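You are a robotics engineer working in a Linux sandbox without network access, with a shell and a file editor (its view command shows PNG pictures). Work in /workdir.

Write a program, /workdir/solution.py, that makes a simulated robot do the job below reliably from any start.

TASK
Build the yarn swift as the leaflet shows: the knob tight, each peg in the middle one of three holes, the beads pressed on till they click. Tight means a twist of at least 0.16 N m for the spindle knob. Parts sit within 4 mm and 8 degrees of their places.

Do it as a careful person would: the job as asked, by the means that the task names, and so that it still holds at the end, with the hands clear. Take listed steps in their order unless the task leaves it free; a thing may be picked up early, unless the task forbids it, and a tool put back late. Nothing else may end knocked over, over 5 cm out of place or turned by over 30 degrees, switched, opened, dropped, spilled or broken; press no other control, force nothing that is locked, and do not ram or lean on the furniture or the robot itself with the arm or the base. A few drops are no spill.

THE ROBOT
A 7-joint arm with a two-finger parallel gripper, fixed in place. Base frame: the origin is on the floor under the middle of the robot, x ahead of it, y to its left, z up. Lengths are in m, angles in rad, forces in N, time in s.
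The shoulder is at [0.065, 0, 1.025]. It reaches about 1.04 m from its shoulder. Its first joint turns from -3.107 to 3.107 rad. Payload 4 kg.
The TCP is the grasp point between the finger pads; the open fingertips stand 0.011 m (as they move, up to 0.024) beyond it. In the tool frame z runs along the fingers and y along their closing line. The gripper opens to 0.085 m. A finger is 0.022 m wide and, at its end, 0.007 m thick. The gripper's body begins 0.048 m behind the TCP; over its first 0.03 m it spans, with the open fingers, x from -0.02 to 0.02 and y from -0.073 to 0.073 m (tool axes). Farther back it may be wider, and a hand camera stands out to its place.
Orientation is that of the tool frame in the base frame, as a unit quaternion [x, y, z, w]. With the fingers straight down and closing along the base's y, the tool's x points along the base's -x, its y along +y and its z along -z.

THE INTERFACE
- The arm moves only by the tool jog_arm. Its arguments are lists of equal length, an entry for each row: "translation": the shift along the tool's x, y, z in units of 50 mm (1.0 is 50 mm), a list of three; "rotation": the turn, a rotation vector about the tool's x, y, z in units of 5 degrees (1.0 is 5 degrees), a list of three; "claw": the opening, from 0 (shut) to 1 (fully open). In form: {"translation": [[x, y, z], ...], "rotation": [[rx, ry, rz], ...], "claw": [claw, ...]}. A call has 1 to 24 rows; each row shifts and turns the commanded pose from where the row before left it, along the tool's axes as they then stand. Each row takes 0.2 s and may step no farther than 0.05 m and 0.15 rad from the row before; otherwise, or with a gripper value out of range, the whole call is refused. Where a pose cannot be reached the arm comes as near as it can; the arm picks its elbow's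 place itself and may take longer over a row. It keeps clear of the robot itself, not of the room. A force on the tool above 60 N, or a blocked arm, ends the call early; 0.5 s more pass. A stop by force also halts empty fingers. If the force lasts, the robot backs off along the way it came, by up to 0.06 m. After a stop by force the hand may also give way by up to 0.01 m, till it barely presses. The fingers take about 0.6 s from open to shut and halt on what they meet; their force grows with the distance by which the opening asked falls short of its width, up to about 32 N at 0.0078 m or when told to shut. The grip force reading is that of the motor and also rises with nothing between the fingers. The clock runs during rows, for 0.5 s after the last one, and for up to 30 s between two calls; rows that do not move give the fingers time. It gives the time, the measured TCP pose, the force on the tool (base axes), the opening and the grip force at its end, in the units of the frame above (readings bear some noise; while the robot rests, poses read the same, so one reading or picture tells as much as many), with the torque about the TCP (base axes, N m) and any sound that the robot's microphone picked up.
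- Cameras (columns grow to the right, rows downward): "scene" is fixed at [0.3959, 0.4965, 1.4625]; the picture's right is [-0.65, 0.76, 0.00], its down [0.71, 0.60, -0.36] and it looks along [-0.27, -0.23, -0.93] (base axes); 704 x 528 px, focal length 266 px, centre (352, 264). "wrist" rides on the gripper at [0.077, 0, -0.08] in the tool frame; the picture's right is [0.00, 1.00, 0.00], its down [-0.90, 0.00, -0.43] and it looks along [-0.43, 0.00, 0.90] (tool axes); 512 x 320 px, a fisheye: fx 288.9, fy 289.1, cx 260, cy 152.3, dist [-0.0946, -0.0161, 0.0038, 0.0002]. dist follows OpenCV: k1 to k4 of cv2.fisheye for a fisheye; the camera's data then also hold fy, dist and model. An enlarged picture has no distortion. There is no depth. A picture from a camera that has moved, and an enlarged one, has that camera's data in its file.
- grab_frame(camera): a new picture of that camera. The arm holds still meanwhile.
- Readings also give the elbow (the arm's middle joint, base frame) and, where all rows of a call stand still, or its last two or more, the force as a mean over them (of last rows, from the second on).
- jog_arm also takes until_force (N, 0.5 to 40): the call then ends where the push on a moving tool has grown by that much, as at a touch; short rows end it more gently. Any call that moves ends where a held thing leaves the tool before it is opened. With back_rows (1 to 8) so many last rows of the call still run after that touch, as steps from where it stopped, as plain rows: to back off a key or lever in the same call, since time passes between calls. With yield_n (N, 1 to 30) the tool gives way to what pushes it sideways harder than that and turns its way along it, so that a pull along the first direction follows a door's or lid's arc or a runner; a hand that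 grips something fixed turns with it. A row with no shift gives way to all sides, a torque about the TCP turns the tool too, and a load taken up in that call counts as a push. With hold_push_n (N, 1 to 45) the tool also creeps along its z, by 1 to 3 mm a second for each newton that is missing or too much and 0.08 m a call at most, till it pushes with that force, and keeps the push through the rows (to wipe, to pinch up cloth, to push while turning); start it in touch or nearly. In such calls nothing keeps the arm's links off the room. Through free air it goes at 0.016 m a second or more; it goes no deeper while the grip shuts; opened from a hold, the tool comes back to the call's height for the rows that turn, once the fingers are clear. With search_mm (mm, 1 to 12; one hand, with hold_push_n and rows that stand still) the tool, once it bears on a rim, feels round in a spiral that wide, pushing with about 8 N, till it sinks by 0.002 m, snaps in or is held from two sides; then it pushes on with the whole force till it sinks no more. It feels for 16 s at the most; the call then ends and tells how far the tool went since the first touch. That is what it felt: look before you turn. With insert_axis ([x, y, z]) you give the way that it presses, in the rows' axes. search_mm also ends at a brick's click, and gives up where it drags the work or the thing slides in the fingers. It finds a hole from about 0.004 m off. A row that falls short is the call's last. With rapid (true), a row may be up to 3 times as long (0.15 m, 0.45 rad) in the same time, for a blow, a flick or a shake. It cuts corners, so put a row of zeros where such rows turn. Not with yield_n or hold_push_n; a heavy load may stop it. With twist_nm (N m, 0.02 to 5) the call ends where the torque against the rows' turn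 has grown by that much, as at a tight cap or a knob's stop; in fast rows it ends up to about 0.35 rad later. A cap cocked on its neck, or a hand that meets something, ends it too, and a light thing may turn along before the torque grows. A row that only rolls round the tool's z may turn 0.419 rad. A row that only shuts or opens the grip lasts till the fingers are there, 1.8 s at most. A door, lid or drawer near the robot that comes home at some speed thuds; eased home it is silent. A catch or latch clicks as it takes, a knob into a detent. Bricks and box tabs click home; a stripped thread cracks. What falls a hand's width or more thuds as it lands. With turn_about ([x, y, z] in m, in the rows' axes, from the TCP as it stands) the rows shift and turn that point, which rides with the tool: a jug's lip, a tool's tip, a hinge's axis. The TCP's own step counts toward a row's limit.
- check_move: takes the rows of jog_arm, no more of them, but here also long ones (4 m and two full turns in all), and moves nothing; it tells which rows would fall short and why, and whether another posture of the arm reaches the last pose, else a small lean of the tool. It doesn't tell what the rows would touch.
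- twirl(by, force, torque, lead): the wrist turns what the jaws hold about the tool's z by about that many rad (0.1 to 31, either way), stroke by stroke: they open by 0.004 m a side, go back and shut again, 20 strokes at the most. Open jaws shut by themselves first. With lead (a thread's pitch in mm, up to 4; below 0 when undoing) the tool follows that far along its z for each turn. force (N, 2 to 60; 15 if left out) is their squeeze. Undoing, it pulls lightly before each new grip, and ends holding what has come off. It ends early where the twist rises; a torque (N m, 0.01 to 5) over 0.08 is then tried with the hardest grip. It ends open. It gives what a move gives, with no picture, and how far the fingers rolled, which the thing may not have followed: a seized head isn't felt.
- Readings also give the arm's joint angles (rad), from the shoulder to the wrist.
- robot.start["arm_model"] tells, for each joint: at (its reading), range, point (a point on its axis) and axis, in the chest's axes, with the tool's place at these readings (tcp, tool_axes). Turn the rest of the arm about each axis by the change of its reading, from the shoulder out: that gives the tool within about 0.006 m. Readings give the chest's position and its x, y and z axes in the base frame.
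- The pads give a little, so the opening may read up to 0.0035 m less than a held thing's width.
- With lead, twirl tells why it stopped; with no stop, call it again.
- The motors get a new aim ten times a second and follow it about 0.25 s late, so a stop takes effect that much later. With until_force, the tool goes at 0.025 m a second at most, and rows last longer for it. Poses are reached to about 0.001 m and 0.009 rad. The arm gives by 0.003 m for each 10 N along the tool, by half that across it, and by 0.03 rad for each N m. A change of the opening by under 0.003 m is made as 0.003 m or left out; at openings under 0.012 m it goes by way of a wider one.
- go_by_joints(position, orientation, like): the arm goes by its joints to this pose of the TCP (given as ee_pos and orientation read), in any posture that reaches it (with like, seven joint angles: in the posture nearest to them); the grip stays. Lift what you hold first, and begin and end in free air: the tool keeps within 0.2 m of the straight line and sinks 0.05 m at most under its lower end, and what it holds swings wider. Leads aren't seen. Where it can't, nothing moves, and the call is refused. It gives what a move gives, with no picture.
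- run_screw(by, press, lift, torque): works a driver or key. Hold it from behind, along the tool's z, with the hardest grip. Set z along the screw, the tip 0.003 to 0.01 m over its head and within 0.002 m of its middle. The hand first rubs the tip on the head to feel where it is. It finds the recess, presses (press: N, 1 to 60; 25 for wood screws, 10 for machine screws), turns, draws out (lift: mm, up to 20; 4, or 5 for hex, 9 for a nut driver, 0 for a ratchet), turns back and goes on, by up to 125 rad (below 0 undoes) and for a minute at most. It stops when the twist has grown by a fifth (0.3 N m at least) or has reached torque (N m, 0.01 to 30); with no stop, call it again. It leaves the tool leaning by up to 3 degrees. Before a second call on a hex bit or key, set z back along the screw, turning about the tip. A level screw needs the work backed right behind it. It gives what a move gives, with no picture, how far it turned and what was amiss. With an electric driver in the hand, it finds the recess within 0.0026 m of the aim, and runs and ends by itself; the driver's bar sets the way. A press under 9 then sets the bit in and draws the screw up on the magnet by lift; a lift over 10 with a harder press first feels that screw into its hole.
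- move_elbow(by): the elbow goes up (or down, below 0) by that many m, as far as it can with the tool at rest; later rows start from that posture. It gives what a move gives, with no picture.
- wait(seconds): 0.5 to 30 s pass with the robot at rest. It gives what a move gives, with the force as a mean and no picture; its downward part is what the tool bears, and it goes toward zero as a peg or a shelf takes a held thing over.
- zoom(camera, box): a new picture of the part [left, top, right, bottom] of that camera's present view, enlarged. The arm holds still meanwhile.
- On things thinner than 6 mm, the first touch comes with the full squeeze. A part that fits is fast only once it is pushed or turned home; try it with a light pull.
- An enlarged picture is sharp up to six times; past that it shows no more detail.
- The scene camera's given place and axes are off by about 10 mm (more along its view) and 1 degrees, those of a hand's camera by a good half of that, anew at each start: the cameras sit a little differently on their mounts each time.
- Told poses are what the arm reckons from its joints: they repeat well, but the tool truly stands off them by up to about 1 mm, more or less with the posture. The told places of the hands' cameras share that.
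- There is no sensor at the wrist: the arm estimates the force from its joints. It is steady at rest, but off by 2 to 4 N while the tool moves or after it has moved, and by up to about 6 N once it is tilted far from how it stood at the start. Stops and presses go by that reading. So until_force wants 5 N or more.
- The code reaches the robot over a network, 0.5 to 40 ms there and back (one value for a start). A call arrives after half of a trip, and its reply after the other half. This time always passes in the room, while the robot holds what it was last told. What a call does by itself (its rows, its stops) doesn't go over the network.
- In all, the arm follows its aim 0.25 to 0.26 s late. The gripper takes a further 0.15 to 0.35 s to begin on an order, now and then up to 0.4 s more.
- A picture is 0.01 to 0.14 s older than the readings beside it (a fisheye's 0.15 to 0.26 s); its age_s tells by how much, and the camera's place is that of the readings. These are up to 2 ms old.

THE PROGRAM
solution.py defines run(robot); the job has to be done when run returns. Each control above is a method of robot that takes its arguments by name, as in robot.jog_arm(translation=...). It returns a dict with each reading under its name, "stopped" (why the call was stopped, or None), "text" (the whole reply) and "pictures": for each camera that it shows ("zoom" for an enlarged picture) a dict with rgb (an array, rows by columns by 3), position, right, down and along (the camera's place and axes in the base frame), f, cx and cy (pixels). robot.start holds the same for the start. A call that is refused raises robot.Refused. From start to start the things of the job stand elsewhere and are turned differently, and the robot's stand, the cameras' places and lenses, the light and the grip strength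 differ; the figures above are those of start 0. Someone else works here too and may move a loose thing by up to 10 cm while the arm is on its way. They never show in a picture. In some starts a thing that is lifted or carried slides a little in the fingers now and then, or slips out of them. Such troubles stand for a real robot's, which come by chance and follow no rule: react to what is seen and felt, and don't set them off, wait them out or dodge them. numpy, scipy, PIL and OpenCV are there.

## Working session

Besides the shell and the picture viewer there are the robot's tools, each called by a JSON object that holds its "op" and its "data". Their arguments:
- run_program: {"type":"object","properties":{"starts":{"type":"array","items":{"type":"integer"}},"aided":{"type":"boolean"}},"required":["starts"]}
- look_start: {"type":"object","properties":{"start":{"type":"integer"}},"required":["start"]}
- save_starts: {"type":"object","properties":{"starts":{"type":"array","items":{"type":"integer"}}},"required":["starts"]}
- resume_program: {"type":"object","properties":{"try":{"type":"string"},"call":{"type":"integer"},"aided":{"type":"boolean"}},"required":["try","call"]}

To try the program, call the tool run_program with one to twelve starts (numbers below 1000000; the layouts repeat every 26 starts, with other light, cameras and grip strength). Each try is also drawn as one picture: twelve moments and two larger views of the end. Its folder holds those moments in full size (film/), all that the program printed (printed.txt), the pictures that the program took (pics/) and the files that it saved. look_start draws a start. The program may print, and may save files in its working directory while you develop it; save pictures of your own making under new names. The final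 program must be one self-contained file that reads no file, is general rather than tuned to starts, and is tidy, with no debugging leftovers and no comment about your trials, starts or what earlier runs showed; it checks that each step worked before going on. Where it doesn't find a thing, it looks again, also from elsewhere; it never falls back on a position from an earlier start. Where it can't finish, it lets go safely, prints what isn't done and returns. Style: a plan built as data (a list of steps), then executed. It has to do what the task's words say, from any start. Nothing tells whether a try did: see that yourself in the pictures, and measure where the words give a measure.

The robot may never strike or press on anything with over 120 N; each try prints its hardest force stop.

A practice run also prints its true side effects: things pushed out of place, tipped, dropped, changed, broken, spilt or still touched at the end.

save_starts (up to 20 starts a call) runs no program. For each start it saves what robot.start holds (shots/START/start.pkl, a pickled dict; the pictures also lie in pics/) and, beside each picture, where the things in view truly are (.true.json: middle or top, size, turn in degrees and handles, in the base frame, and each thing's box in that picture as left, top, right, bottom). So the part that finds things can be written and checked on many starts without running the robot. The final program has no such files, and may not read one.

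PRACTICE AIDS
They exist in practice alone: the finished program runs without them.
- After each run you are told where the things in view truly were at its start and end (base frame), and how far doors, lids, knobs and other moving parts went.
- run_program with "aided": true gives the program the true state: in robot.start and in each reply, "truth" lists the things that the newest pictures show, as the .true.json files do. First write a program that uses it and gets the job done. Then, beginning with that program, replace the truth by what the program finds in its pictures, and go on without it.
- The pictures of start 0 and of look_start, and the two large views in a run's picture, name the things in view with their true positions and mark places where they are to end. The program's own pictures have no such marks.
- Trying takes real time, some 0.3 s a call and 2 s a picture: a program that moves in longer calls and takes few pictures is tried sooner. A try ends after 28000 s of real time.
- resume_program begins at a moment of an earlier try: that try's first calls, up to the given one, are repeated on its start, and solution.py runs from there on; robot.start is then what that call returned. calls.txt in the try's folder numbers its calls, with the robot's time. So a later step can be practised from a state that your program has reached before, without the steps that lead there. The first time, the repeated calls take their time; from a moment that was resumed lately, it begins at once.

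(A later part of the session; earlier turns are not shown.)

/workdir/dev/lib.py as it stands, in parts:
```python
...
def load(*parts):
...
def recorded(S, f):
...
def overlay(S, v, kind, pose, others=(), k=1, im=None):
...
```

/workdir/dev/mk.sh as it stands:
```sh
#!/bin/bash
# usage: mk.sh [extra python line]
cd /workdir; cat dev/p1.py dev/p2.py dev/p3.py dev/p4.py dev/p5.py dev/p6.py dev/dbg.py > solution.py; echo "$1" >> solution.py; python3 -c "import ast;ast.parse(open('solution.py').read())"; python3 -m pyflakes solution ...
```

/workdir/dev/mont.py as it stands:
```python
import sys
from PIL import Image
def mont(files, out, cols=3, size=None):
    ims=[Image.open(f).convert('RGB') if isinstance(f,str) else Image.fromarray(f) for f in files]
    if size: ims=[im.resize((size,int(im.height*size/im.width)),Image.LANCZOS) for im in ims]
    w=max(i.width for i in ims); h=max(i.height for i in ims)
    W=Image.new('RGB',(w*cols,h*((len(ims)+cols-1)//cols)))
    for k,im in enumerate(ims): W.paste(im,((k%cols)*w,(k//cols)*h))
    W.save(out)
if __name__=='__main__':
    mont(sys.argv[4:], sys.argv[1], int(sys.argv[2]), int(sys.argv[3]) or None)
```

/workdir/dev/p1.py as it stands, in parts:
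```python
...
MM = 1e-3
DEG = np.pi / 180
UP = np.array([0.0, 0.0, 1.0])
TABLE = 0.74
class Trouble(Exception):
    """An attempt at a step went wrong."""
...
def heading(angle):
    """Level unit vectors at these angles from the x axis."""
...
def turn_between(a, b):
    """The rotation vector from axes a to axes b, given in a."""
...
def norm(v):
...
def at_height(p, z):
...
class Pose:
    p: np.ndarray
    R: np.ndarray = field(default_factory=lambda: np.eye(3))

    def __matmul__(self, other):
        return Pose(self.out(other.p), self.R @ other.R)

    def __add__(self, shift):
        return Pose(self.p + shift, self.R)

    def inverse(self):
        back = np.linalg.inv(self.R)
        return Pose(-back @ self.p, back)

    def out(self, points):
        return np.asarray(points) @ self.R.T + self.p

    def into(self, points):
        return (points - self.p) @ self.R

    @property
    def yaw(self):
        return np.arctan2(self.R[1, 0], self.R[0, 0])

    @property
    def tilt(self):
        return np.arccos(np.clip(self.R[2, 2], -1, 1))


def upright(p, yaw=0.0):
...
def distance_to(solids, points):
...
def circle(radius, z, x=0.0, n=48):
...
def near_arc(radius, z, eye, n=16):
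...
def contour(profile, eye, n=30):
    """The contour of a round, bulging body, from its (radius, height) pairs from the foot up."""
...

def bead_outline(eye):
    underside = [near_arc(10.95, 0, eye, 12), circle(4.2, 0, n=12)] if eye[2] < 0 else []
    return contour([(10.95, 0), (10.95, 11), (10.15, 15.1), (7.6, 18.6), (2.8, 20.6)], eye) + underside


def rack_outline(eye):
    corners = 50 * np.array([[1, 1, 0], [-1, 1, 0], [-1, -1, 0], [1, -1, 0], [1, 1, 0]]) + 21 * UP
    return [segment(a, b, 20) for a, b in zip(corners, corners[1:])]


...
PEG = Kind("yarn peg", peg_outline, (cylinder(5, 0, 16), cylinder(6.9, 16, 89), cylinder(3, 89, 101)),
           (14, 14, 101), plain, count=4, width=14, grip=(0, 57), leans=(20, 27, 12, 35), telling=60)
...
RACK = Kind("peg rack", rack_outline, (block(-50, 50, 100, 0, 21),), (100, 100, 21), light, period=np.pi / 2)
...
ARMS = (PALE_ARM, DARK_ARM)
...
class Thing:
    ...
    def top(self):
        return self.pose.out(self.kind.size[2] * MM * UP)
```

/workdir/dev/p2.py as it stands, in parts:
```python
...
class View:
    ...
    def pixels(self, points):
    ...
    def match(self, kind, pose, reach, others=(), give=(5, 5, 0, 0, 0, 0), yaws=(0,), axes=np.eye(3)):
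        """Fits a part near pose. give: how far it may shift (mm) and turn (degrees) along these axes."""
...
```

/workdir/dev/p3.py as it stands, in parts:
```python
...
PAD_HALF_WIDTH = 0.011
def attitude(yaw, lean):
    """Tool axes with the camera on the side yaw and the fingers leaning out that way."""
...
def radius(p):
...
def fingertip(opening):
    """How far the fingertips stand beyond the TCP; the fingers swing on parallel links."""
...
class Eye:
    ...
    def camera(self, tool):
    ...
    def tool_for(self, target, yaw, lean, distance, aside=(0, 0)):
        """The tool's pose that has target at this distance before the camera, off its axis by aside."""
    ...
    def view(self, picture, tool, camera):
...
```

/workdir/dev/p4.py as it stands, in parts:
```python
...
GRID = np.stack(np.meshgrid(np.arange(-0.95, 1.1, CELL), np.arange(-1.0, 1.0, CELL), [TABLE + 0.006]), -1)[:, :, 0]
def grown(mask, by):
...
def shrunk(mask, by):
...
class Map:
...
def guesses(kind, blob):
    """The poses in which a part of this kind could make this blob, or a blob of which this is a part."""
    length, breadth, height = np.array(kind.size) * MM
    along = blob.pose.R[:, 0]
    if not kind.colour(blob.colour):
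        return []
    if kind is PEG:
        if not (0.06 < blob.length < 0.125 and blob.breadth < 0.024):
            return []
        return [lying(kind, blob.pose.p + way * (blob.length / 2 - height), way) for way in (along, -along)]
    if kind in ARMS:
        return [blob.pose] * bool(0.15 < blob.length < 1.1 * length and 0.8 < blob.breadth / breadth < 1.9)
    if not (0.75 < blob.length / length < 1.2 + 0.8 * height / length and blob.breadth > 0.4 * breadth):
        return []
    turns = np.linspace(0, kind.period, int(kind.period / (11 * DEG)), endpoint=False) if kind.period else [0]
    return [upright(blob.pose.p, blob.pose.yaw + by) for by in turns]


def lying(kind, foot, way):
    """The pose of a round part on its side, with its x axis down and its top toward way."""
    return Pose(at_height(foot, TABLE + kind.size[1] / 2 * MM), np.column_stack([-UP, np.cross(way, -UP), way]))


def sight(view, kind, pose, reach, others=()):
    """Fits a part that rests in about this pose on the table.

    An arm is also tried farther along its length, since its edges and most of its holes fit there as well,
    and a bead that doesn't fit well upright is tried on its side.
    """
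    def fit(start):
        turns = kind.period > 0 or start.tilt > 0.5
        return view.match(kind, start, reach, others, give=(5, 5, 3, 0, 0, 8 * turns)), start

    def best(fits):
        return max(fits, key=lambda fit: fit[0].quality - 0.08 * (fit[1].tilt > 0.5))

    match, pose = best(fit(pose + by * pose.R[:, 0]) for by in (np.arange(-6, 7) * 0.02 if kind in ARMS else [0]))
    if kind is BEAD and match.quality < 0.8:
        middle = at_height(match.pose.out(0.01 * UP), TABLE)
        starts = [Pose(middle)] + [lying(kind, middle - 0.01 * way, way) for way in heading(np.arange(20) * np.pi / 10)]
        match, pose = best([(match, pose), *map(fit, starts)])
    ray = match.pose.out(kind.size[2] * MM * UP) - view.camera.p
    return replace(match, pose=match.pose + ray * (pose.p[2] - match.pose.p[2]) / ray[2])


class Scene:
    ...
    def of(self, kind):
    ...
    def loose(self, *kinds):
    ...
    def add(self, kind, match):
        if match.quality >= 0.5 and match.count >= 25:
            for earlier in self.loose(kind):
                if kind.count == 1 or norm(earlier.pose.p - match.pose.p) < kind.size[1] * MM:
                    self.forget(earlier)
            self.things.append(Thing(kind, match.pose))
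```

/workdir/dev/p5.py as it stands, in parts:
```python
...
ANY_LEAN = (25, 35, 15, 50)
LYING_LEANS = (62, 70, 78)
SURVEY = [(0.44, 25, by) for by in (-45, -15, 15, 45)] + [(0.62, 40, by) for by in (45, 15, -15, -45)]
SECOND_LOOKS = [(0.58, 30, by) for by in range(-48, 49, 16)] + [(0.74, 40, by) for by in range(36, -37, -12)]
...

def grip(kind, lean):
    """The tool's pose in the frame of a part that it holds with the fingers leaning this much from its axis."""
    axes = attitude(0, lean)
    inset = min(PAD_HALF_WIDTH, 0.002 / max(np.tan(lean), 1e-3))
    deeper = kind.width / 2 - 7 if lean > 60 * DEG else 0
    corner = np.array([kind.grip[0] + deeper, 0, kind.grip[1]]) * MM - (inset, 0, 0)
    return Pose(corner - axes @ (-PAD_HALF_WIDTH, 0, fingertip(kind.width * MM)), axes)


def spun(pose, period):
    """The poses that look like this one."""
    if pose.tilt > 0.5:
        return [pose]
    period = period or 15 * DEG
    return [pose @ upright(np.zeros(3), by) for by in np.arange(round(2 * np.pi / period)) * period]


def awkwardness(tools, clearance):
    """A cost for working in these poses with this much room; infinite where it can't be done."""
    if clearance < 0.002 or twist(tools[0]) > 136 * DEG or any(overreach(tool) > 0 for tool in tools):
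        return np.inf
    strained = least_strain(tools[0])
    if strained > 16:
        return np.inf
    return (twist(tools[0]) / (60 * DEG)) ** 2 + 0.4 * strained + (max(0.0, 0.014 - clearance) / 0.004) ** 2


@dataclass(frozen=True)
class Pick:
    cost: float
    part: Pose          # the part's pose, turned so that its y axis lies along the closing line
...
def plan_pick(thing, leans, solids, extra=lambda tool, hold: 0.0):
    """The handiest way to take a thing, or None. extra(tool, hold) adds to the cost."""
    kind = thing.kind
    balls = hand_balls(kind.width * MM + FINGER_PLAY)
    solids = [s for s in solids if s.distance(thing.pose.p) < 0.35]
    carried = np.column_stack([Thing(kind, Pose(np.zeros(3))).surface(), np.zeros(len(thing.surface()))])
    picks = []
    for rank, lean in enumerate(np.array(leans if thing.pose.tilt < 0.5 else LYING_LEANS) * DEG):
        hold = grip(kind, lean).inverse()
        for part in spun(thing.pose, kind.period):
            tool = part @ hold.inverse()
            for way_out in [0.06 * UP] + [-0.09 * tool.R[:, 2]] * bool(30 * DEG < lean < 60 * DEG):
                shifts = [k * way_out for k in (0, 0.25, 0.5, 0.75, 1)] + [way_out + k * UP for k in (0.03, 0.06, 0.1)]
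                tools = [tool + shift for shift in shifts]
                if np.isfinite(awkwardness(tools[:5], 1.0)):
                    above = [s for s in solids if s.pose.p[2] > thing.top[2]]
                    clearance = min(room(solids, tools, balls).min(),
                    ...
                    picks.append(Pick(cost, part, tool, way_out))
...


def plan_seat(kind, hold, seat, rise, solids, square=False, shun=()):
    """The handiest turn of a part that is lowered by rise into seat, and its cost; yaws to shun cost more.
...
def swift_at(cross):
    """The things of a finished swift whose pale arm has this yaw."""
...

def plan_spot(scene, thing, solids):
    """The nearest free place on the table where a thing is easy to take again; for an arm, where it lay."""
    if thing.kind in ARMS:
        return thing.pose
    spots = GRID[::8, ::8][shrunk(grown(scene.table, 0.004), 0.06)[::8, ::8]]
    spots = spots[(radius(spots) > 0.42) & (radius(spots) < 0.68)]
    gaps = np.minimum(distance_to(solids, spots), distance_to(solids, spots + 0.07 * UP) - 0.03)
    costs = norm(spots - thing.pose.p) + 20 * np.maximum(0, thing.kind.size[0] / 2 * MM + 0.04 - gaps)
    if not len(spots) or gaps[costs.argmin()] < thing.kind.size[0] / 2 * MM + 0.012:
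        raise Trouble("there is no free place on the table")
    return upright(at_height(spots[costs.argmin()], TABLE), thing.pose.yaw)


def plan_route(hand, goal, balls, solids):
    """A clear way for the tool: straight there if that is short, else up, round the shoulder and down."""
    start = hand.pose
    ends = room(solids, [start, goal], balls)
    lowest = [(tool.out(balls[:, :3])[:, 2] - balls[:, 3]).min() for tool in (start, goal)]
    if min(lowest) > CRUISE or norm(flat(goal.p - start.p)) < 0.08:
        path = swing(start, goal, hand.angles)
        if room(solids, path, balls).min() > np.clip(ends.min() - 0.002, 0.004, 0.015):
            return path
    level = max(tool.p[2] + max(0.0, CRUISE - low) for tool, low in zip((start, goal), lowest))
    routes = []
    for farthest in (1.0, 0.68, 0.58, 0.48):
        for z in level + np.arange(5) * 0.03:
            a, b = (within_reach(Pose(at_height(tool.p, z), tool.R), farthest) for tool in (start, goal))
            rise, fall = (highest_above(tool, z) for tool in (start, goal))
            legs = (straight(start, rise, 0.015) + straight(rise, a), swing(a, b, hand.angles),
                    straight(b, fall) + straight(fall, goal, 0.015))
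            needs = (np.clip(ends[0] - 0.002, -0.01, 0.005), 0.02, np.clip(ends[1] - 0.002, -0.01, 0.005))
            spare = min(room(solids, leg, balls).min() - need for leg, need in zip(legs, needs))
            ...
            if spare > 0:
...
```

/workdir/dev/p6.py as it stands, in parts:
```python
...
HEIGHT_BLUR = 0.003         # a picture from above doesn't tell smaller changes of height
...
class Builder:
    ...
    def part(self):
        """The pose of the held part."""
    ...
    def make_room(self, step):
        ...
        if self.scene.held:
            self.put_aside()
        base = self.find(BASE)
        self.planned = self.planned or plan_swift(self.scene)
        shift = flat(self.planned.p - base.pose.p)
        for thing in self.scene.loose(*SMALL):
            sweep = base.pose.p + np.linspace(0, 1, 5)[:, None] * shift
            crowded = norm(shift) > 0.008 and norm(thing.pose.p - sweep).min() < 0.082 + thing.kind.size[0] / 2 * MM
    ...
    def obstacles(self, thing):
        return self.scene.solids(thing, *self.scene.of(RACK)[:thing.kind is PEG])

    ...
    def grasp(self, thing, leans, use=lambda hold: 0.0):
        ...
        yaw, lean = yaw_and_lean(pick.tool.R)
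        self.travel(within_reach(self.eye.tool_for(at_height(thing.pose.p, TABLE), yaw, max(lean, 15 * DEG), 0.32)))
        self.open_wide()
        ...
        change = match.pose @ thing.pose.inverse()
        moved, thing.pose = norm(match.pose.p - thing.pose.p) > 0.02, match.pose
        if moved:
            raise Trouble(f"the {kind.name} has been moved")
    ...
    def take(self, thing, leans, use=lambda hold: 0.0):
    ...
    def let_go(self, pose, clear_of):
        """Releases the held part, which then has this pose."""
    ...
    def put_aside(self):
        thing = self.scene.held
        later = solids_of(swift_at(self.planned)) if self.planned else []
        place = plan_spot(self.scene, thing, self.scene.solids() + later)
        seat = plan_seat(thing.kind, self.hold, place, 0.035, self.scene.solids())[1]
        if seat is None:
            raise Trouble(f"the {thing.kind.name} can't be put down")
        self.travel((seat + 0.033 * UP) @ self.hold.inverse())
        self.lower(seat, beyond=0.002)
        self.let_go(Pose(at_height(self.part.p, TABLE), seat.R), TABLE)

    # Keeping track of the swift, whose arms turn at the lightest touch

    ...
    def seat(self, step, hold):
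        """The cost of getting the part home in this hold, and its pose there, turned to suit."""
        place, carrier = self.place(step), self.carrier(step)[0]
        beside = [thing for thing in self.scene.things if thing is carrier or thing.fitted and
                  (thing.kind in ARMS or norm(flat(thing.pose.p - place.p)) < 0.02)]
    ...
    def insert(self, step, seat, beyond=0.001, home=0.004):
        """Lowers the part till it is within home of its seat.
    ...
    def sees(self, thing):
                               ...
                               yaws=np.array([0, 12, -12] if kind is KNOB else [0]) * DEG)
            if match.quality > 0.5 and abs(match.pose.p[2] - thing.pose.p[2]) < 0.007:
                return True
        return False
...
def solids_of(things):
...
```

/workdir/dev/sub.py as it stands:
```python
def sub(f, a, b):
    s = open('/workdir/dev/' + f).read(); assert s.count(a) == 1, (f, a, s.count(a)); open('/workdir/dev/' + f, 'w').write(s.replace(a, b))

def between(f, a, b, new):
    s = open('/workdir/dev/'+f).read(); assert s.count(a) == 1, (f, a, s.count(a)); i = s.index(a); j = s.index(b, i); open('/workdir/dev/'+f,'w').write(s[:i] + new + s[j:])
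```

```bash
cd /workdir; cat > tmp/ed.py <<'E'
import sys; sys.path.insert(0,'/workdir/dev')
from sub import *
between('p1.py', 'def bead_outline', 'def rack_outline', '''def bead_outline(eye):
    underside = [near_arc(10.9, 0, eye, 12), circle(4.2, 0, n=12)] if eye[2] < 0 else []
    return contour([(10.9, 0), (10.9, 11), (10.1, 15.1), (7.55, 18.6), (2.8, 20.6)], eye) + underside


''')
sub('p1.py', '''        return np.arccos(np.clip(self.R[2, 2], -1, 1))
''', '''        return np.arccos(np.clip(self.R[2, 2], -1, 1))
''')
sub('p1.py', '''    @property
    def tilt(self):
        return np.arccos(np.clip(self.R[2, 2], -1, 1))
''', '''    @property
    def toppled(self):
        return self.R[2, 2] < 0.7
''')
sub('p1.py', '''        return self.pose.out(self.kind.size[2] * MM * UP)
''', '''        return self.pose.out(self.kind.size[2] * MM * UP)

    @property
    def spot(self):
        """The point of the table under its middle."""
        return at_height((self.pose.p + self.top) / 2, TABLE)
''')
sub('p4.py', "kind.period > 0 or start.tilt > 0.5", "kind.period > 0 or start.toppled")
sub('p4.py', "0.08 * (fit[1].tilt > 0.5)", "0.08 * fit[1].toppled")
sub('p4.py', '''        middle = at_height(match.pose.out(0.01 * UP), TABLE)
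        starts = [Pose(middle)] + [lying(kind, middle - 0.01 * way, way) for way in heading(np.arange(20) * np.pi / 10)]
''', '''        spot = Thing(kind, pose).spot
        starts = [Pose(spot)] + [lying(kind, spot, way) for way in heading(np.arange(20) * np.pi / 10)]
''')
sub('p4.py', '''def lying(kind, foot, way):
    """The pose of a round part on its side, with its x axis down and its top toward way."""
    return Pose(at_height(foot, TABLE + kind.size[1] / 2 * MM), np.column_stack([-UP, np.cross(way, -UP), way]))
''', '''def lying(kind, spot, way):
    """The pose of a round part on its side over this spot, with its x axis down and its top toward way."""
    foot = spot + (kind.width * UP - kind.size[2] * way) / 2 * MM
    return Pose(foot, np.column_stack([-UP, np.cross(way, -UP), way]))
''')
sub('p4.py', "[lying(kind, blob.pose.p + way * (blob.length / 2 - height), way) for way in (along, -along)]",
    "[lying(kind, blob.pose.p + way * (blob.length - height) / 2, way) for way in (along, -along)]")
sub('p4.py', "norm(earlier.pose.p - match.pose.p) < kind.size[1] * MM:", "norm(earlier.spot - thing.spot) < kind.size[1] * MM:")
sub('p4.py', '''            for earlier in self.loose(kind):''', '''            thing = Thing(kind, match.pose)
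            for earlier in self.loose(kind):''')
sub('p4.py', "self.things.append(Thing(kind, match.pose))", "self.things.append(thing)")

sub('p5.py', "LYING_LEANS = (62, 70, 78)\n", "LYING_LEANS = (70, 62, 78, 90, -90, 110, -110, 125, -125)     # the later ones only serve to turn a part round\n")
between('p5.py', 'def grip(', 'def awkwardness', '''def grip(kind, lean):
    """The tool's pose in the frame of a part that it holds with the fingers leaning this much from its axis."""
    axes = attitude(0, lean)
    inset = min(PAD_HALF_WIDTH, 0.002 / max(np.tan(lean), 1e-3))
    corner = np.array([kind.grip[0], 0, kind.grip[1]]) * MM - (inset, 0, 0)
    return Pose(corner - axes @ (-PAD_HALF_WIDTH, 0, fingertip(kind.width * MM)), axes)


def side_grip(kind, lean):
    """The same for a part that lies on its side; with a lean below 0, the camera is on the side of its foot."""
    axes = attitude(np.pi * (lean < 0), lean)
    down, _, up = axes[:, 2]
    depth = (kind.width / 2 - 1.5) * MM - PAD_HALF_WIDTH * abs(up)
    return Pose((kind.grip[1] + 6) * MM * UP + (depth / down - fingertip(kind.width * MM)) * axes[:, 2], axes)


def workable(hold):
    """Whether the camera looks down on a part that is stood upright in this hold."""
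    return -45 * DEG < np.arctan2(hold.R[0, 2], -hold.R[2, 2]) < 85 * DEG


def spun(pose, period):
    """The poses that look like this one."""
    if pose.toppled:
        return [pose]
    period = period or 15 * DEG
    return [pose @ upright(np.zeros(3), by) for by in np.arange(round(2 * np.pi / period)) * period]


''')
sub('p5.py', '''enumerate(np.array(leans if thing.pose.tilt < 0.5 else LYING_LEANS) * DEG):
        hold = grip(kind, lean).inverse()''', '''enumerate(np.array(LYING_LEANS if thing.pose.toppled else leans) * DEG):
        hold = (side_grip if thing.pose.toppled else grip)(kind, lean).inverse()''')
between('p5.py', 'def plan_spot', 'def plan_route', '''def plan_spot(scene, thing, solids):
    """The nearest free spot on the table where a thing is easy to take again."""
    half = max(thing.kind.size) / 2 * MM
    spots = GRID[::8, ::8][shrunk(grown(scene.table, 0.004), 0.06)[::8, ::8]]
    spots = spots[(radius(spots) > 0.42) & (radius(spots) < (0.62 if thing.pose.toppled else 0.68))]
    gaps = np.minimum(distance_to(solids, spots), distance_to(solids, spots + 0.07 * UP) - 0.03)
    costs = norm(spots - thing.spot) + 20 * np.maximum(0, half + 0.04 - gaps)
    if not len(spots) or gaps[costs.argmin()] < half + 0.012:
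        raise Trouble("there is no free place on the table")
    return at_height(spots[costs.argmin()], TABLE)


def plan_put(scene, hold, later):
    """The pose in which to put the held thing down, clear of the solids that come later, or None.

    An arm goes back to where it lay; a part that lay on its side is turned so that it can be stood up next time.
    """
    thing, solids = scene.held, scene.solids()
    kind = thing.kind
    spot = thing.spot if kind in ARMS else plan_spot(scene, thing, solids + later)
    if not thing.pose.toppled:
        return plan_seat(kind, hold, upright(spot, thing.pose.yaw), 0.035, solids)[1]
    options = []
    for way in heading(np.arange(24) * np.pi / 12):
        cost, seat = plan_seat(kind, hold, lying(kind, spot, way), 0.035, solids)
        pick = seat and plan_pick(Thing(kind, seat), (), solids, lambda tool, hold: 100 * (not workable(hold)))
        options += [(cost + 2 * pick.cost, seat)] if pick else []
    return min(options, key=lambda option: option[0], default=(np.inf, None))[1]


''')
sub('p6.py', '''        thing = self.scene.held
        later = solids_of(swift_at(self.planned)) if self.planned else []
        place = plan_spot(self.scene, thing, self.scene.solids() + later)
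        seat = plan_seat(thing.kind, self.hold, place, 0.035, self.scene.solids())[1]
        if seat is None:
            raise Trouble(f"the {thing.kind.name} can't be put down")
''', '''        seat = plan_put(self.scene, self.hold, solids_of(swift_at(self.planned)) if self.planned else [])
        if seat is None:
            raise Trouble(f"the {self.scene.held.kind.name} can't be put down")
''')
sub('p6.py', "self.let_go(Pose(at_height(self.part.p, TABLE), seat.R), TABLE)\n\n    # Keeping", "self.let_go(Pose(at_height(self.part.p, seat.p[2]), seat.R), TABLE)\n\n    # Keeping")
sub('p6.py', "*self.scene.of(RACK)[:thing.kind is PEG])", "*self.scene.of(RACK)[:thing.kind is PEG and not thing.pose.toppled])")
sub('p6.py', "self.eye.tool_for(at_height(thing.pose.p, TABLE), yaw, max(lean, 15 * DEG), 0.32)", "self.eye.tool_for(thing.spot, yaw, max(lean, 15 * DEG), 0.32)")
sub('p6.py', '''        moved, thing.pose = norm(match.pose.p - thing.pose.p) > 0.02, match.pose
''', '''        moved = norm(match.pose.p - thing.pose.p) > 0.02 or norm(turn_between(match.pose.R, thing.pose.R)) > 0.5
        thing.pose = match.pose
''')
sub('p6.py', '''        place, carrier = self.place(step), self.carrier(step)[0]
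''', '''        if not workable(hold):
            return np.inf, None
        place, carrier = self.place(step), self.carrier(step)[0]
''')
sub('p6.py', '''            self.put_aside()
        self.take(thing, step.kind.leans, use)
''', '''            self.put_aside()
        self.take(thing, step.kind.leans, use)
        if self.seat(step, self.hold)[1] is None:
            self.put_aside()
            self.take(thing, step.kind.leans, use)
''')
sub('p6.py', '''            if match.quality > 0.5 and abs(match.pose.p[2] - thing.pose.p[2]) < 0.007:
''', '''            blur = HEIGHT_BLUR + 0.03 * norm(view.camera.p - thing.top)
            if match.quality > 0.5 and abs(match.pose.p[2] - thing.pose.p[2]) < blur:
''')
E
python3 tmp/ed.py; grep -n "tilt" dev/p[1-6].py; grep -n " 148[01]\.[0-9] s" runs/045_start5/calls.txt; dev/mk.sh "_LOG['verbose']=True; _LOG['state']='/workdir/runs/045_start5/state_1481.pkl'"
```

```text
955:955 1481.0 s jog_arm
```

{"op": "resume_program", "data": {"try": "045_start5", "call": 955, "aided": true}}

```text
start 5: the program ran to its end; ended at 1629 s after 117 calls; force stops 0; side effects: none; picture: runs/046_start5/film.png
truly, at the start (base frame, m): swift base middle [0.51, 0.534, 0.794], turned -38.0 degrees; ball bearing middle [0.674, -0.004, 0.745], turned -46.0 degrees; thrust washer middle [0.646, 0.362, 0.744], turned -140.0 degrees; brass collar middle [0.4, 0.376, 0.746], turned -79.0 degrees; pale arm middle [0.38, 0.291, 0.751], turned -46.0 degrees; dark arm middle [0.267, 0.281, 0.751], turned -47.0 degrees; yarn peg middle [0.626, 0.109, 0.795], turned 165.0 degrees; yarn rest disc middle [0.057, 0.69, 0.745], turned 163.0 degrees; yarn peg middle [0.639, 0.157, 0.795], turned 165.0 degrees;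 yarn rest disc middle [0.032, 0.577, 0.745], turned 176.0 degrees; yarn peg middle [0.675, 0.096, 0.795], turned 165.0 degrees; yarn rest disc middle [0.195, 0.742, 0.745], turned -173.0 degrees; yarn peg middle [0.688, 0.144, 0.795], turned 165.0 degrees; yarn rest disc middle [0.353, 0.506, 0.745], turned -141.0 degrees; spindle knob middle [0.591, 0.399, 0.749], turned 32.0 degrees; peg bead middle [0.471, 0.41, 0.75], turned 5.0 degrees
truly, at the end (base frame, m): swift base middle [0.483, 0.519, 0.794], turned -34.0 degrees; brass collar middle [0.484, 0.519, 0.83], turned -68.0 degrees; pale arm middle [0.484, 0.519, 0.813], turned -5.0 degrees; dark arm middle [0.484, 0.519, 0.813], turned -95.0 degrees; yarn peg middle [0.623, 0.507, 0.857], turned -125.0 degrees; yarn rest disc middle [0.472, 0.38, 0.829], turned 160.0 degrees; yarn peg middle [0.495, 0.658, 0.857], turned -109.0 degrees; yarn rest disc middle [0.623, 0.508, 0.829], turned 170.0 degrees; yarn peg middle [0.345, 0.532, 0.857], turned -124.0 degrees; yarn rest disc middle [0.345, 0.532, 0.829], turned -164.0 degrees; yarn peg middle [0.472, 0.38, 0.857], turned -124.0 degrees; yarn rest disc middle [0.494, 0.658, 0.829], turned -85.0 degrees; spindle knob middle [0.483, 0.519, 0.846], turned 39.0 degrees; peg bead middle [0.345, 0.532, 0.909], turned 31.0 degrees; peg bead middle [0.623, 0.507, 0.909], turned 100.0 degrees; peg bead middle [0.495, 0.658, 0.909], turned 80.0 degrees
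bead 4 on its peg: the peg bead has been moved
The yarn swift is built.
```

```bash
cd /workdir; d=runs/046_start5; sed 's/ el \[.*q \[/ q [/' $d/log.txt | awk '/^   v[0-9]+ peg bead/{c[$1]++; if(c[$1]>2) next} {print}' | cut -c1-170 | head -130; python3 dev/mont.py tmp/m.jpg 4 380 $(ls $d/v*.jpg | head -12)
```

```text
   t1481.0 [343.8 532.5 235.4] F [-0.4 -0.7  1.2] w0.0 q [ 0.7  0.6 -0.5  1.4  0.2  0.9  0.3]  
== bead 4 on its peg  t=1481
   t1484.1 [314.6 491.3 269.7] F [ 2.  -1.8  2. ] w0.0 q [ 0.6  0.4 -0.7  1.8  0.6  0.6 -0.5]  
   t1485.6 [315.  491.5 269.5] F [ 0.7 -2.1  2.9] w85.1 q [ 0.6  0.4 -0.7  1.8  0.6  0.6 -0.5]  
   t1486.6 [315.  491.6 269.5] F [ 0.6 -2.1  2.9] w85.1 q [ 0.6  0.4 -0.7  1.8  0.6  0.6 -0.5]  
   t1490.4 [608.2 -32.  270.2] F [-0.5  0.9  1.6] w85.1 q [-0.6  0.4 -0.7  1.8  0.5  0.6 -0.4]  
   t1491.5 [608.2 -31.9 270.3] F [-0.5  0.9  1.7] w85.1 q [-0.6  0.4 -0.7  1.8  0.5  0.6 -0.4]  
   t1493.0 [594.8 120.8 270.1] F [ 0.1 -2.6  2.3] w85.1 q [-0.3  0.4 -0.8  1.8  0.5  0.6 -0.5]  
   t1494.0 [595.2 120.6 270. ] F [-0.2 -2.1  2.1] w85.1 q [-0.3  0.4 -0.8  1.8  0.5  0.6 -0.5]  
   t1495.5 [540.9 263.7 270.9] F [ 1.1 -1.6  1.5] w85.1 q [-0.1  0.4 -0.8  1.8  0.6  0.6 -0.5]  
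   t1496.5 [541.1 263.4 269.8] F [ 0.5 -1.6  1.8] w85.1 q [-0.1  0.4 -0.8  1.8  0.6  0.6 -0.5]  
   t1498.1 [450.2 385.8 270.8] F [ 0.3 -2.1  2. ] w85.1 q [ 0.2  0.4 -0.7  1.8  0.5  0.6 -0.5]  
   t1499.2 [450.4 385.5 270.6] F [ 0.3 -2.   2. ] w85.1 q [ 0.2  0.4 -0.8  1.8  0.5  0.6 -0.5]  
   t1501.4 [329.4 478.7 270.3] F [-0.2 -2.   1.1] w85.1 q [ 0.5  0.4 -0.8  1.8  0.6  0.6 -0.5]  
   t1502.4 [329.4 478.7 270.3] F [-0.2 -1.9  1. ] w85.1 q [ 0.5  0.4 -0.8  1.8  0.6  0.6 -0.5]  
   t1503.5 [329.4 478.7 270.3] F [-0.1 -1.9  1.1] w85.1 q [ 0.5  0.4 -0.8  1.8  0.6  0.6 -0.5]  
   v1 peg bead q0.21 n47 at [ 95.88 535.35 -23.22] d [-20.52  -5.45 -23.22] rot [0. 0. 0.]
   v1 peg bead q0.21 n47 at [ 95.88 535.35 -23.22] d [-20.52  -5.45 -23.22] rot [0. 0. 0.]
   t1508.7 [141.8 531.2 223.8] F [ 1.  -1.8  1.8] w85.1 q [ 1.3  0.6 -0.5  1.5  0.6  1.1 -1.5]  
   t1509.9 [114.6 533.3 217.4] F [ 1.7 -1.8  1. ] w85.1 q [ 1.3  0.6 -0.6  1.4  0.6  1.2 -1.7]  
   t1510.9 [114.8 533.1 217.3] F [ 1.5 -1.8  1. ] w85.1 q [ 1.3  0.6 -0.6  1.4  0.6  1.2 -1.7]  
   t1512.8 [114.8 533.2 217.4] F [ 1.6 -1.8  1. ] w33.3 q [ 1.3  0.6 -0.6  1.4  0.6  1.2 -1.7]  
   t1515.7 [121.4 531.6 109.3] F [ 0.2 -1.9  1.6] w33.3 q [ 1.1  0.9 -0.5  1.3  0.2  1.2 -1.2]  
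   t1516.7 [122.3 531.4  87.7] F [-0.6  0.   1.6] w33.3 q [ 1.   1.  -0.5  1.3  0.1  1.2 -1.1]  
   t1517.7 [122.5 531.4  88. ] F [-0.5  0.1  1.7] w33.3 q [ 1.   0.9 -0.5  1.3  0.1  1.2 -1.1]  
   v2 peg bead q0.38 n60 at [109.49 527.76  10.78] d [-0.77  0.89 -0.22] rot [ 0.    0.   -3.44]
   v2 peg bead q0.45 n60 at [114.13 529.16   1.08] d [-5.55 -1.06  1.08] rot [0. 0. 0.]
bead 4 on its peg: the peg bead has been moved
== bead 4 on its peg  t=1518
   t1524.2 [120.5 528.  164.7] F [-0.3 -1.3 -0.1] w33.3 q [ 1.1  0.7 -0.6  1.4  0.4  1.1  0.4]  
   t1529.0 [119.2 525.5 213.7] F [0.4 0.3 0.9] w33.3 q [ 1.   0.7 -0.6  1.2  0.2  1.3  1.7]  
   t1530.0 [119.1 526.  217.4] F [-0.5 -0.6  1.8] w33.3 q [ 1.   0.8 -0.6  1.2  0.1  1.4  1.9]  
   t1531.5 [118.9 525.6 217.7] F [-0.1 -0.4  1.6] w85.1 q [ 1.   0.7 -0.6  1.2  0.1  1.4  1.9]  
   t1532.6 [118.9 525.6 217.8] F [-0.1 -0.4  1.6] w85.1 q [ 1.   0.7 -0.6  1.2  0.1  1.4  1.9]  
   t1533.9 [118.9 525.6 217.8] F [-0.1 -0.5  1.6] w33.3 q [ 1.   0.7 -0.6  1.2  0.1  1.4  1.9]  
   t1535.9 [114.  526.2 152.4] F [ 0.4 -1.3  1.9] w33.3 q [ 1.1  0.8 -0.7  1.4  0.6  1.1  1.5]  
   t1538.0 [110.4 527.7  88. ] F [-0.4 -0.9  2.2] w33.3 q [ 1.3  0.8 -0.7  1.6  1.   1.1  1. ]  
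   t1539.0 [110.6 527.5  88.2] F [-0.4 -1.   2.1] w33.3 q [ 1.3  0.8 -0.7  1.6  1.   1.1  1. ]  
   v3 peg bead q0.92 n60 at [123.56 531.35  10.61] d [ 0.09 -0.17 -0.39] rot [ 0.    0.   -0.11]
   t1540.8 [109.6 527.8  69.2] F [-0.5 -1.6  3.1] w33.3 q [ 1.3  0.9 -0.7  1.6  1.   1.   1. ]  
   t1543.6 [109.4 527.5  27.9] F [ 0.1 -0.5  3.4] w33.3 q [ 1.3  0.9 -0.6  1.6  1.1  1.   0.9]  
   t1544.7 [109.6 527.6  28.4] F [ 0.1 -0.4  3.4] w33.3 q [ 1.3  0.9 -0.6  1.6  1.1  1.   0.9]  
   t1546.0 [109.6 527.6  28.4] F [ 0.  -0.4  3.3] w21.6 q [ 1.3  0.9 -0.6  1.6  1.1  1.   0.9]  
   t1547.8 [110.  527.2  62. ] F [ 0.5 -1.3  0.4] w21.6 q [ 1.3  0.9 -0.6  1.6  1.   1.   1. ]  
   t1549.7 [109.5 527.5 202.4] F [ 0.4 -1.6  0.1] w21.6 q [ 1.3  0.7 -0.6  1.5  0.8  1.2  1.2]  
   t1551.9 [235.2 495.6 202.1] F [-0.4 -1.1  1.6] w21.6 q [ 0.8  0.7 -0.6  1.4  0.3  1.2  1.4]  
   t1554.2 [348.3 435.2 202.1] F [-1.4 -0.5  0.8] w21.6 q [ 0.3  0.7 -0.6  1.6 -0.3  0.9  1.6]  
   t1556.6 [417.7 376.5 201.7] F [-0.2 -1.4  1.7] w21.6 q [-0.1  0.7 -0.6  1.8 -0.8  0.7  2.1]  
   t1559.1 [465.7 322.1 202. ] F [-1.5 -0.6  4.1] w21.6 q [-0.5  1.  -0.9  2.1 -1.3  0.5  2.7]  
   t1560.1 [464.8 321.9 202. ] F [-0.7 -1.5  3.2] w21.6 q [-0.6  1.  -1.   2.1 -1.3  0.4  2.6]  
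   t1561.2 [464.7 322.  202. ] F [-0.7 -1.4  3.2] w21.6 q [-0.6  1.  -1.   2.1 -1.3  0.4  2.6]  
   v4 cross q0.71 n344 at [483.95 519.38  62.  ] d [ 1.14 -0.13  0.  ] rot [ 0.    0.   -0.14]
   t1562.3 [464.7 322.  202. ] F [-0.7 -1.4  3.1] w21.6 q [-0.6  1.  -1.   2.1 -1.3  0.4  2.6]  
   v5 peg bead q0.85 n40 at [466.1  340.03 187.03] d [-0.17  0.77 -0.75] rot [-0.07  0.22 -0.  ]
   v5 yarn peg q0.84 n62 at [471.11 379.25  66.8 ] d [-0.35 -0.9   0.  ] rot [0. 0. 0.]
   v5 yarn peg q0.85 n61 at [471.11 379.25  66.8 ] d [-0.35 -0.9   0.  ] rot [0. 0. 0.]
   t1563.9 [469.2 361.1 194.2] F [-1.5 -2.7  3.8] w21.6 q [-0.5  1.1 -1.1  2.  -1.4  0.3  2.8]  
   t1565.2 [468.9 360.9 185.7] F [-0.6 -1.4  5.4] w21.6 q [-0.5  1.2 -1.1  2.  -1.4  0.3  2.8]  
   t1566.4 [470.1 360.7 185.6] F [-1.  -1.   4.4] w21.6 q [-0.5  1.1 -1.1  2.  -1.4  0.3  2.8]  
   t1567.5 [470.1 360.7 185.6] F [-1.1 -1.2  4.5] w21.6 q [-0.5  1.1 -1.1  2.  -1.4  0.3  2.8]  
   t1568.6 [468.9 361.8 186.6] F [-0.6 -1.5  3.2] w21.6 q [-0.5  1.2 -1.1  2.  -1.4  0.3  2.8]  
   t1569.8 [470.  361.7 185.8] F [-1.  -1.3  3.8] w21.6 q [-0.5  1.2 -1.1  2.  -1.4  0.3  2.8]  
   t1571.3 [470.  361.7 175. ] F [-1.  -1.8  4.9] w21.6 q [-0.5  1.2 -1.1  2.  -1.4  0.2  2.9]  
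   t1572.4 [469.8 361.9 174. ] F [-0.9 -2.   5.7] w21.6 q [-0.5  1.2 -1.1  2.  -1.4  0.2  2.9]  
   t1573.5 [469.9 361.9 174. ] F [-0.9 -2.   5.7] w21.6 q [-0.5  1.2 -1.1  2.  -1.4  0.2  2.9]  
   v6 cross q0.69 n321 at [483.96 519.55  62.  ] d [0.01 0.16 0.  ] rot [ 0.    0.   -0.04]
   DROP peg bead true z 0.909 tilt 0 est 0.1 [0, 0]
   t1574.7 [469.8 361.9 174. ] F [-0.9 -1.9  5.3] w33.3 q [-0.5  1.2 -1.1  2.  -1.4  0.2  2.9]  
   t1576.7 [469.4 361.2 224.1] F [-1.  -2.3  2.9] w33.3 q [-0.5  1.  -1.1  2.  -1.3  0.3  2.6]  
   t1577.7 [469.3 361.2 224.1] F [-1.  -2.3  2.8] w33.3 q [-0.5  1.  -1.1  2.  -1.3  0.3  2.6]  
   v7 cross q0.69 n354 at [483.7  519.43  62.  ] d [-0.26 -0.12  0.  ] rot [ 0.    0.   -0.05]
   t1578.8 [469.3 361.2 224.1] F [-1.  -2.3  2.8] w33.3 q [-0.5  1.  -1.1  2.  -1.3  0.3  2.6]  
   v8 peg bead q0.93 n60 at [471.45 378.81 161.36] d [ 0.81 -0.51  1.56] rot [ 0.16  0.11 -0.  ]
== bead 4 pressed till it clicks  t=1579
   t1580.5 [469.3 361.2 224.1] F [-0.9 -2.3  2.9] w85.1 q [-0.5  1.  -1.1  2.  -1.3  0.3  2.6]  
   t1582.8 [469.7 366.  227.2] F [-0.7 -1.5  2.5] w85.1 q [-0.3  0.7 -0.8  2.  -1.1  0.5  2.2]  
   t1584.9 [470.2 371.  230.9] F [-1.  -1.2  1.6] w85.1 q [-0.   0.5 -0.5  1.8 -0.8  0.6  1.7]  
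   t1587.8 [470.4 378.8 234.1] F [ 0.3 -2.3  2.6] w85.1 q [ 0.3  0.5 -0.4  1.6 -0.2  0.8  1. ]  
   t1588.9 [471.2 381.8 235.6] F [ 0.5 -2.8  1.9] w85.1 q [ 0.4  0.5 -0.4  1.5 -0.1  0.9  0.8]  
   t1590.0 [471.1 381.8 235.9] F [ 0.5 -3.   1.9] w85.1 q [ 0.4  0.5 -0.4  1.5 -0.1  0.9  0.8]  
   v9 cross q0.74 n296 at [483.9  519.87  62.  ] d [0.2  0.43 0.  ] rot [0.   0.   0.08]
   t1591.1 [471.1 381.8 235.8] F [ 0.5 -2.9  1.9] w85.1 q [ 0.4  0.5 -0.4  1.5 -0.1  0.9  0.8]  
   v10 peg bead q0.85 n60 at [471.48 379.73 159.8 ] d [ 0.44 -0.01  0.  ] rot [0. 0. 0.]
   v10 peg bead q0.87 n60 at [471.48 379.72 159.8 ] d [ 0.44 -0.02  0.  ] rot [0. 0. 0.]
   t1593.1 [471.1 381.8 235.8] F [ 0.5 -2.9  1.9] w0.0 q [ 0.4  0.5 -0.4  1.5 -0.1  0.9  0.8]  
   t1594.2 [471.3 381.9 213.6] F [ 0.3 -1.8  2.9] w0.0 q [ 0.4  0.6 -0.4  1.5 -0.1  0.9  0.9]  
   t1595.3 [472.  381.6 209.9] F [ 0.2 -2.   3.1] w0.0 q [ 0.4  0.6 -0.4  1.5 -0.1  0.8  0.9]  
   t1596.5 [472.2 381.5 207.9] F [ 0.7 -2.3  3.6] w0.0 q [ 0.4  0.6 -0.4  1.5 -0.1  0.8  0.9]  
   t1597.6 [472.2 381.9 206.1] F [ 0.7 -2.3  4. ] w0.0 q [ 0.4  0.6 -0.4  1.5 -0.1  0.8  0.9]  
   t1598.7 [472.2 381.3 203.7] F [ 1.  -2.2  5.2] w0.0 q [ 0.4  0.6 -0.4  1.5 -0.1  0.8  0.9]  
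   t1599.9 [472.3 381.6 203.1] F [ 0.9 -2.2  6.5] w0.0 q [ 0.4  0.6 -0.4  1.5 -0.1  0.8  0.9]  
   t1601.0 [472.  382.  202.2] F [ 1.1 -2.2  8.9] w0.0 q [ 0.4  0.6 -0.4  1.5 -0.1  0.8  0.9]  
   t1602.1 [473.  382.4 201.9] F [ 0.8 -2.3 10.3] w0.0 q [ 0.4  0.6 -0.4  1.5 -0.1  0.8  0.9]  
   t1603.3 [473.3 382.3 201.5] F [ 0.8 -2.3 12.1] w0.0 q [ 0.4  0.6 -0.4  1.5 -0.1  0.8  0.9]  
   t1604.4 [473.6 383.  201.1] F [ 0.3 -2.5 14.4] w0.0 q [ 0.4  0.6 -0.4  1.5 -0.1  0.8  0.9]  
   t1605.5 [473.4 382.4 199.9] F [ 0.6 -2.3 16.2] w0.0 q [ 0.4  0.6 -0.4  1.6 -0.1  0.8  0.9]  {'heard': 'snap'}
   t1609.9 [471.7 381.2 209.4] F [ 0.5 -2.3  0.5] w0.0 q [ 0.4  0.6 -0.4  1.5 -0.1  0.8  0.9]  
   t1611.4 [471.6 380.9 236.3] F [-0.1 -1.7  0.6] w0.0 q [ 0.4  0.5 -0.4  1.5 -0.1  0.9  0.8]  
== check the discs and beads  t=1611
   t1614.9 [473.1 513.4 346.9] F [-0.1 -1.7  0.4] w0.0 q [ 0.8  0.6 -0.3  0.9  0.2  1.3 -0.1]  
   t1615.9 [473.1 513.3 346.9] F [-0.3 -1.8  0.7] w0.0 q [ 0.8  0.6 -0.3  0.9  0.2  1.3 -0.1]  
   v11 cross q0.63 n389 at [484.08 519.62  62.  ] d [ 0.18 -0.24  0.  ] rot [0.   0.   0.37]
   t1617.1 [473.1 513.3 346.8] F [-0.3 -1.8  0.6] w0.0 q [ 0.8  0.6 -0.3  0.9  0.2  1.3 -0.1]  
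   v12 yarn rest disc q0.95 n39 at [623.18 508.02  85.49] d [-0.96 -0.02  1.49] rot [-0.07  0.44 -0.  ]
   t1618.3 [473.1 513.3 346.8] F [-0.2 -1.8  0.6] w0.0 q [ 0.8  0.6 -0.3  0.9  0.2  1.3 -0.1]  
   v13 yarn rest disc q0.96 n45 at [494.34 658.2   84.97] d [-1.72 -1.25  0.97] rot [ 0.26 -0.48 -0.  ]
   t1619.5 [473.1 513.3 346.8] F [-0.2 -1.8  0.7] w0.0 q [ 0.8  0.6 -0.3  0.9  0.2  1.3 -0.1]  
   v14 yarn rest disc q0.95 n42 at [345.44 531.73  84.86] d [0.04 0.61 0.86] rot [-0.21 -0.15  0.  ]
   t1620.7 [473.1 513.3 346.8] F [-0.2 -1.9  0.6] w0.0 q [ 0.8  0.6 -0.3  0.9  0.2  1.3 -0.1]  
   v15 yarn rest disc q1.00 n33 at [472.47 380.52  85.72] d [0.   0.21 1.72] rot [-0.5  -0.01  0.  ]
   t1621.9 [473.1 513.3 346.8] F [-0.2 -1.8  0.6] w0.0 q [ 0.8  0.6 -0.3  0.9  0.2  1.3 -0.1]  
   v16 peg bead q0.93 n60 at [624.41 507.42 156.79] d [ 1.09 -0.53 -3.01] rot [0.27 0.08 0.  ]
   t1623.1 [473.1 513.3 346.8] F [-0.2 -1.9  0.7] w0.0 q [ 0.8  0.6 -0.3  0.9  0.2  1.3 -0.1]  
   v17 peg bead q1.00 n60 at [494.75 658.1  160.75] d [-0.87 -0.67  0.95] rot [ 0.22  0.16 -0.  ]
   t1624.3 [473.1 513.3 346.8] F [-0.1 -1.8  0.6] w0.0 q [ 0.8  0.6 -0.3  0.9  0.2  1.3 -0.1]  
   v18 peg bead q1.00 n60 at [344.22 531.76 157.95] d [-0.79  0.42 -1.85] rot [0.05 0.17 0.  ]
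   t1625.5 [473.1 513.3 346.8] F [-0.2 -1.8  0.6] w0.0 q [ 0.8  0.6 -0.3  0.9  0.2  1.3 -0.1]  
   v19 peg bead q0.87 n39 at [472.07 379.22 157.53] d [-0.48 -0.18 -2.27] rot [ 0.62 -0.18  0.  ]
== hand clear  t=1626
   t1627.9 [404.6 361.5 329.4] F [1.4 0.6 1.3] w0.0 q [ 0.2  0.4 -0.9  1.4  0.4  1.2 -0.3]  
   t1629.5 [361.6 291.9 321. ] F [ 1.5 -0.7  2.1] w0.0 q [-0.1  0.3 -1.2  1.6  0.4  1.2 -0.3]  
The yarn swift is built.
```

View /workdir/tmp/m.jpg

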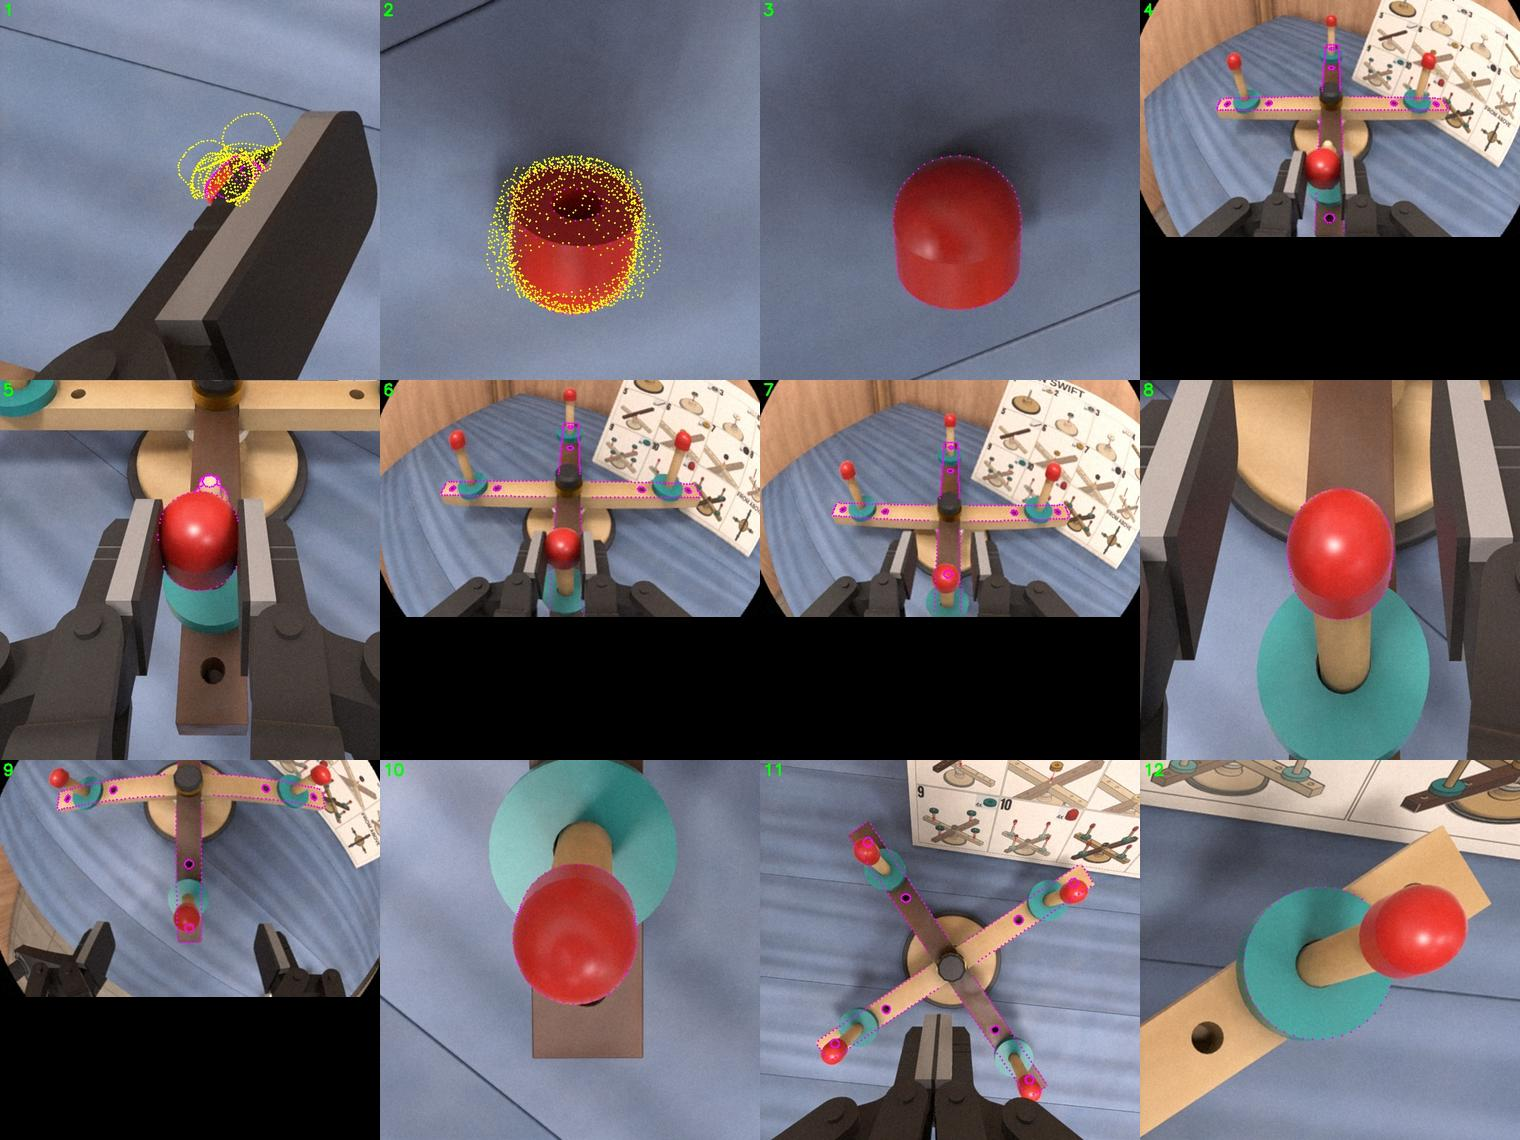

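```bash
cd /workdir; cat > dev/t21.py <<'E'
import sys; sys.path.insert(0,'/workdir/dev')
from lib import *
import cv2
S = load('p1','p2','p3','p4','p5')
ims=[]
for f in ('046_start5/v002','045_start5/v142','045_start5/v174'):
    v,calls=recorded(S,'/workdir/runs/%s.pkl'%f)
    w=S.heading(-166*S.DEG); P=S.Pose(np.array([.1235,.5313,.751]),S.lying(S.BEAD,np.zeros(3),w).R)
    m=v.match(S.BEAD,P,.002,(),(5,5,3,0,0,8)); m2=S.sight(v,S.BEAD,calls[0]['pose'],.014)
    print(m.quality,m.count,m.pose.p*1000, m2.quality, m2.pose.p*1000, P.into(v.camera.p)*1000)
    im=overlay(S,v,S.BEAD,m.pose,(),2); c=(v.pixels(m.pose.out([0,0,.008]))*2).astype(int); ims.append(im[c[1]-260:c[1]+260,c[0]-260:c[0]+260])
cv2.imwrite('/workdir/tmp/m.jpg',np.hstack(ims)[...,::-1])
E
python3 dev/t21.py
```

```text
0.7142857142857143 84 [123.43 531.47 750.88] 0.6904761904761905 [123.47 531.52 751.  ] [-123.51   -3.95 -103.06]
0.7738095238095238 84 [122.51 530.83 748.34] 0.7976190476190477 [123.35 531.06 751.  ] [-308.4     0.69  -81.43]
0.6190476190476191 84 [123.22 531.15 750.78] 0.6547619047619048 [123.27 531.17 751.  ] [-183.25  -19.34  -20.73]
```

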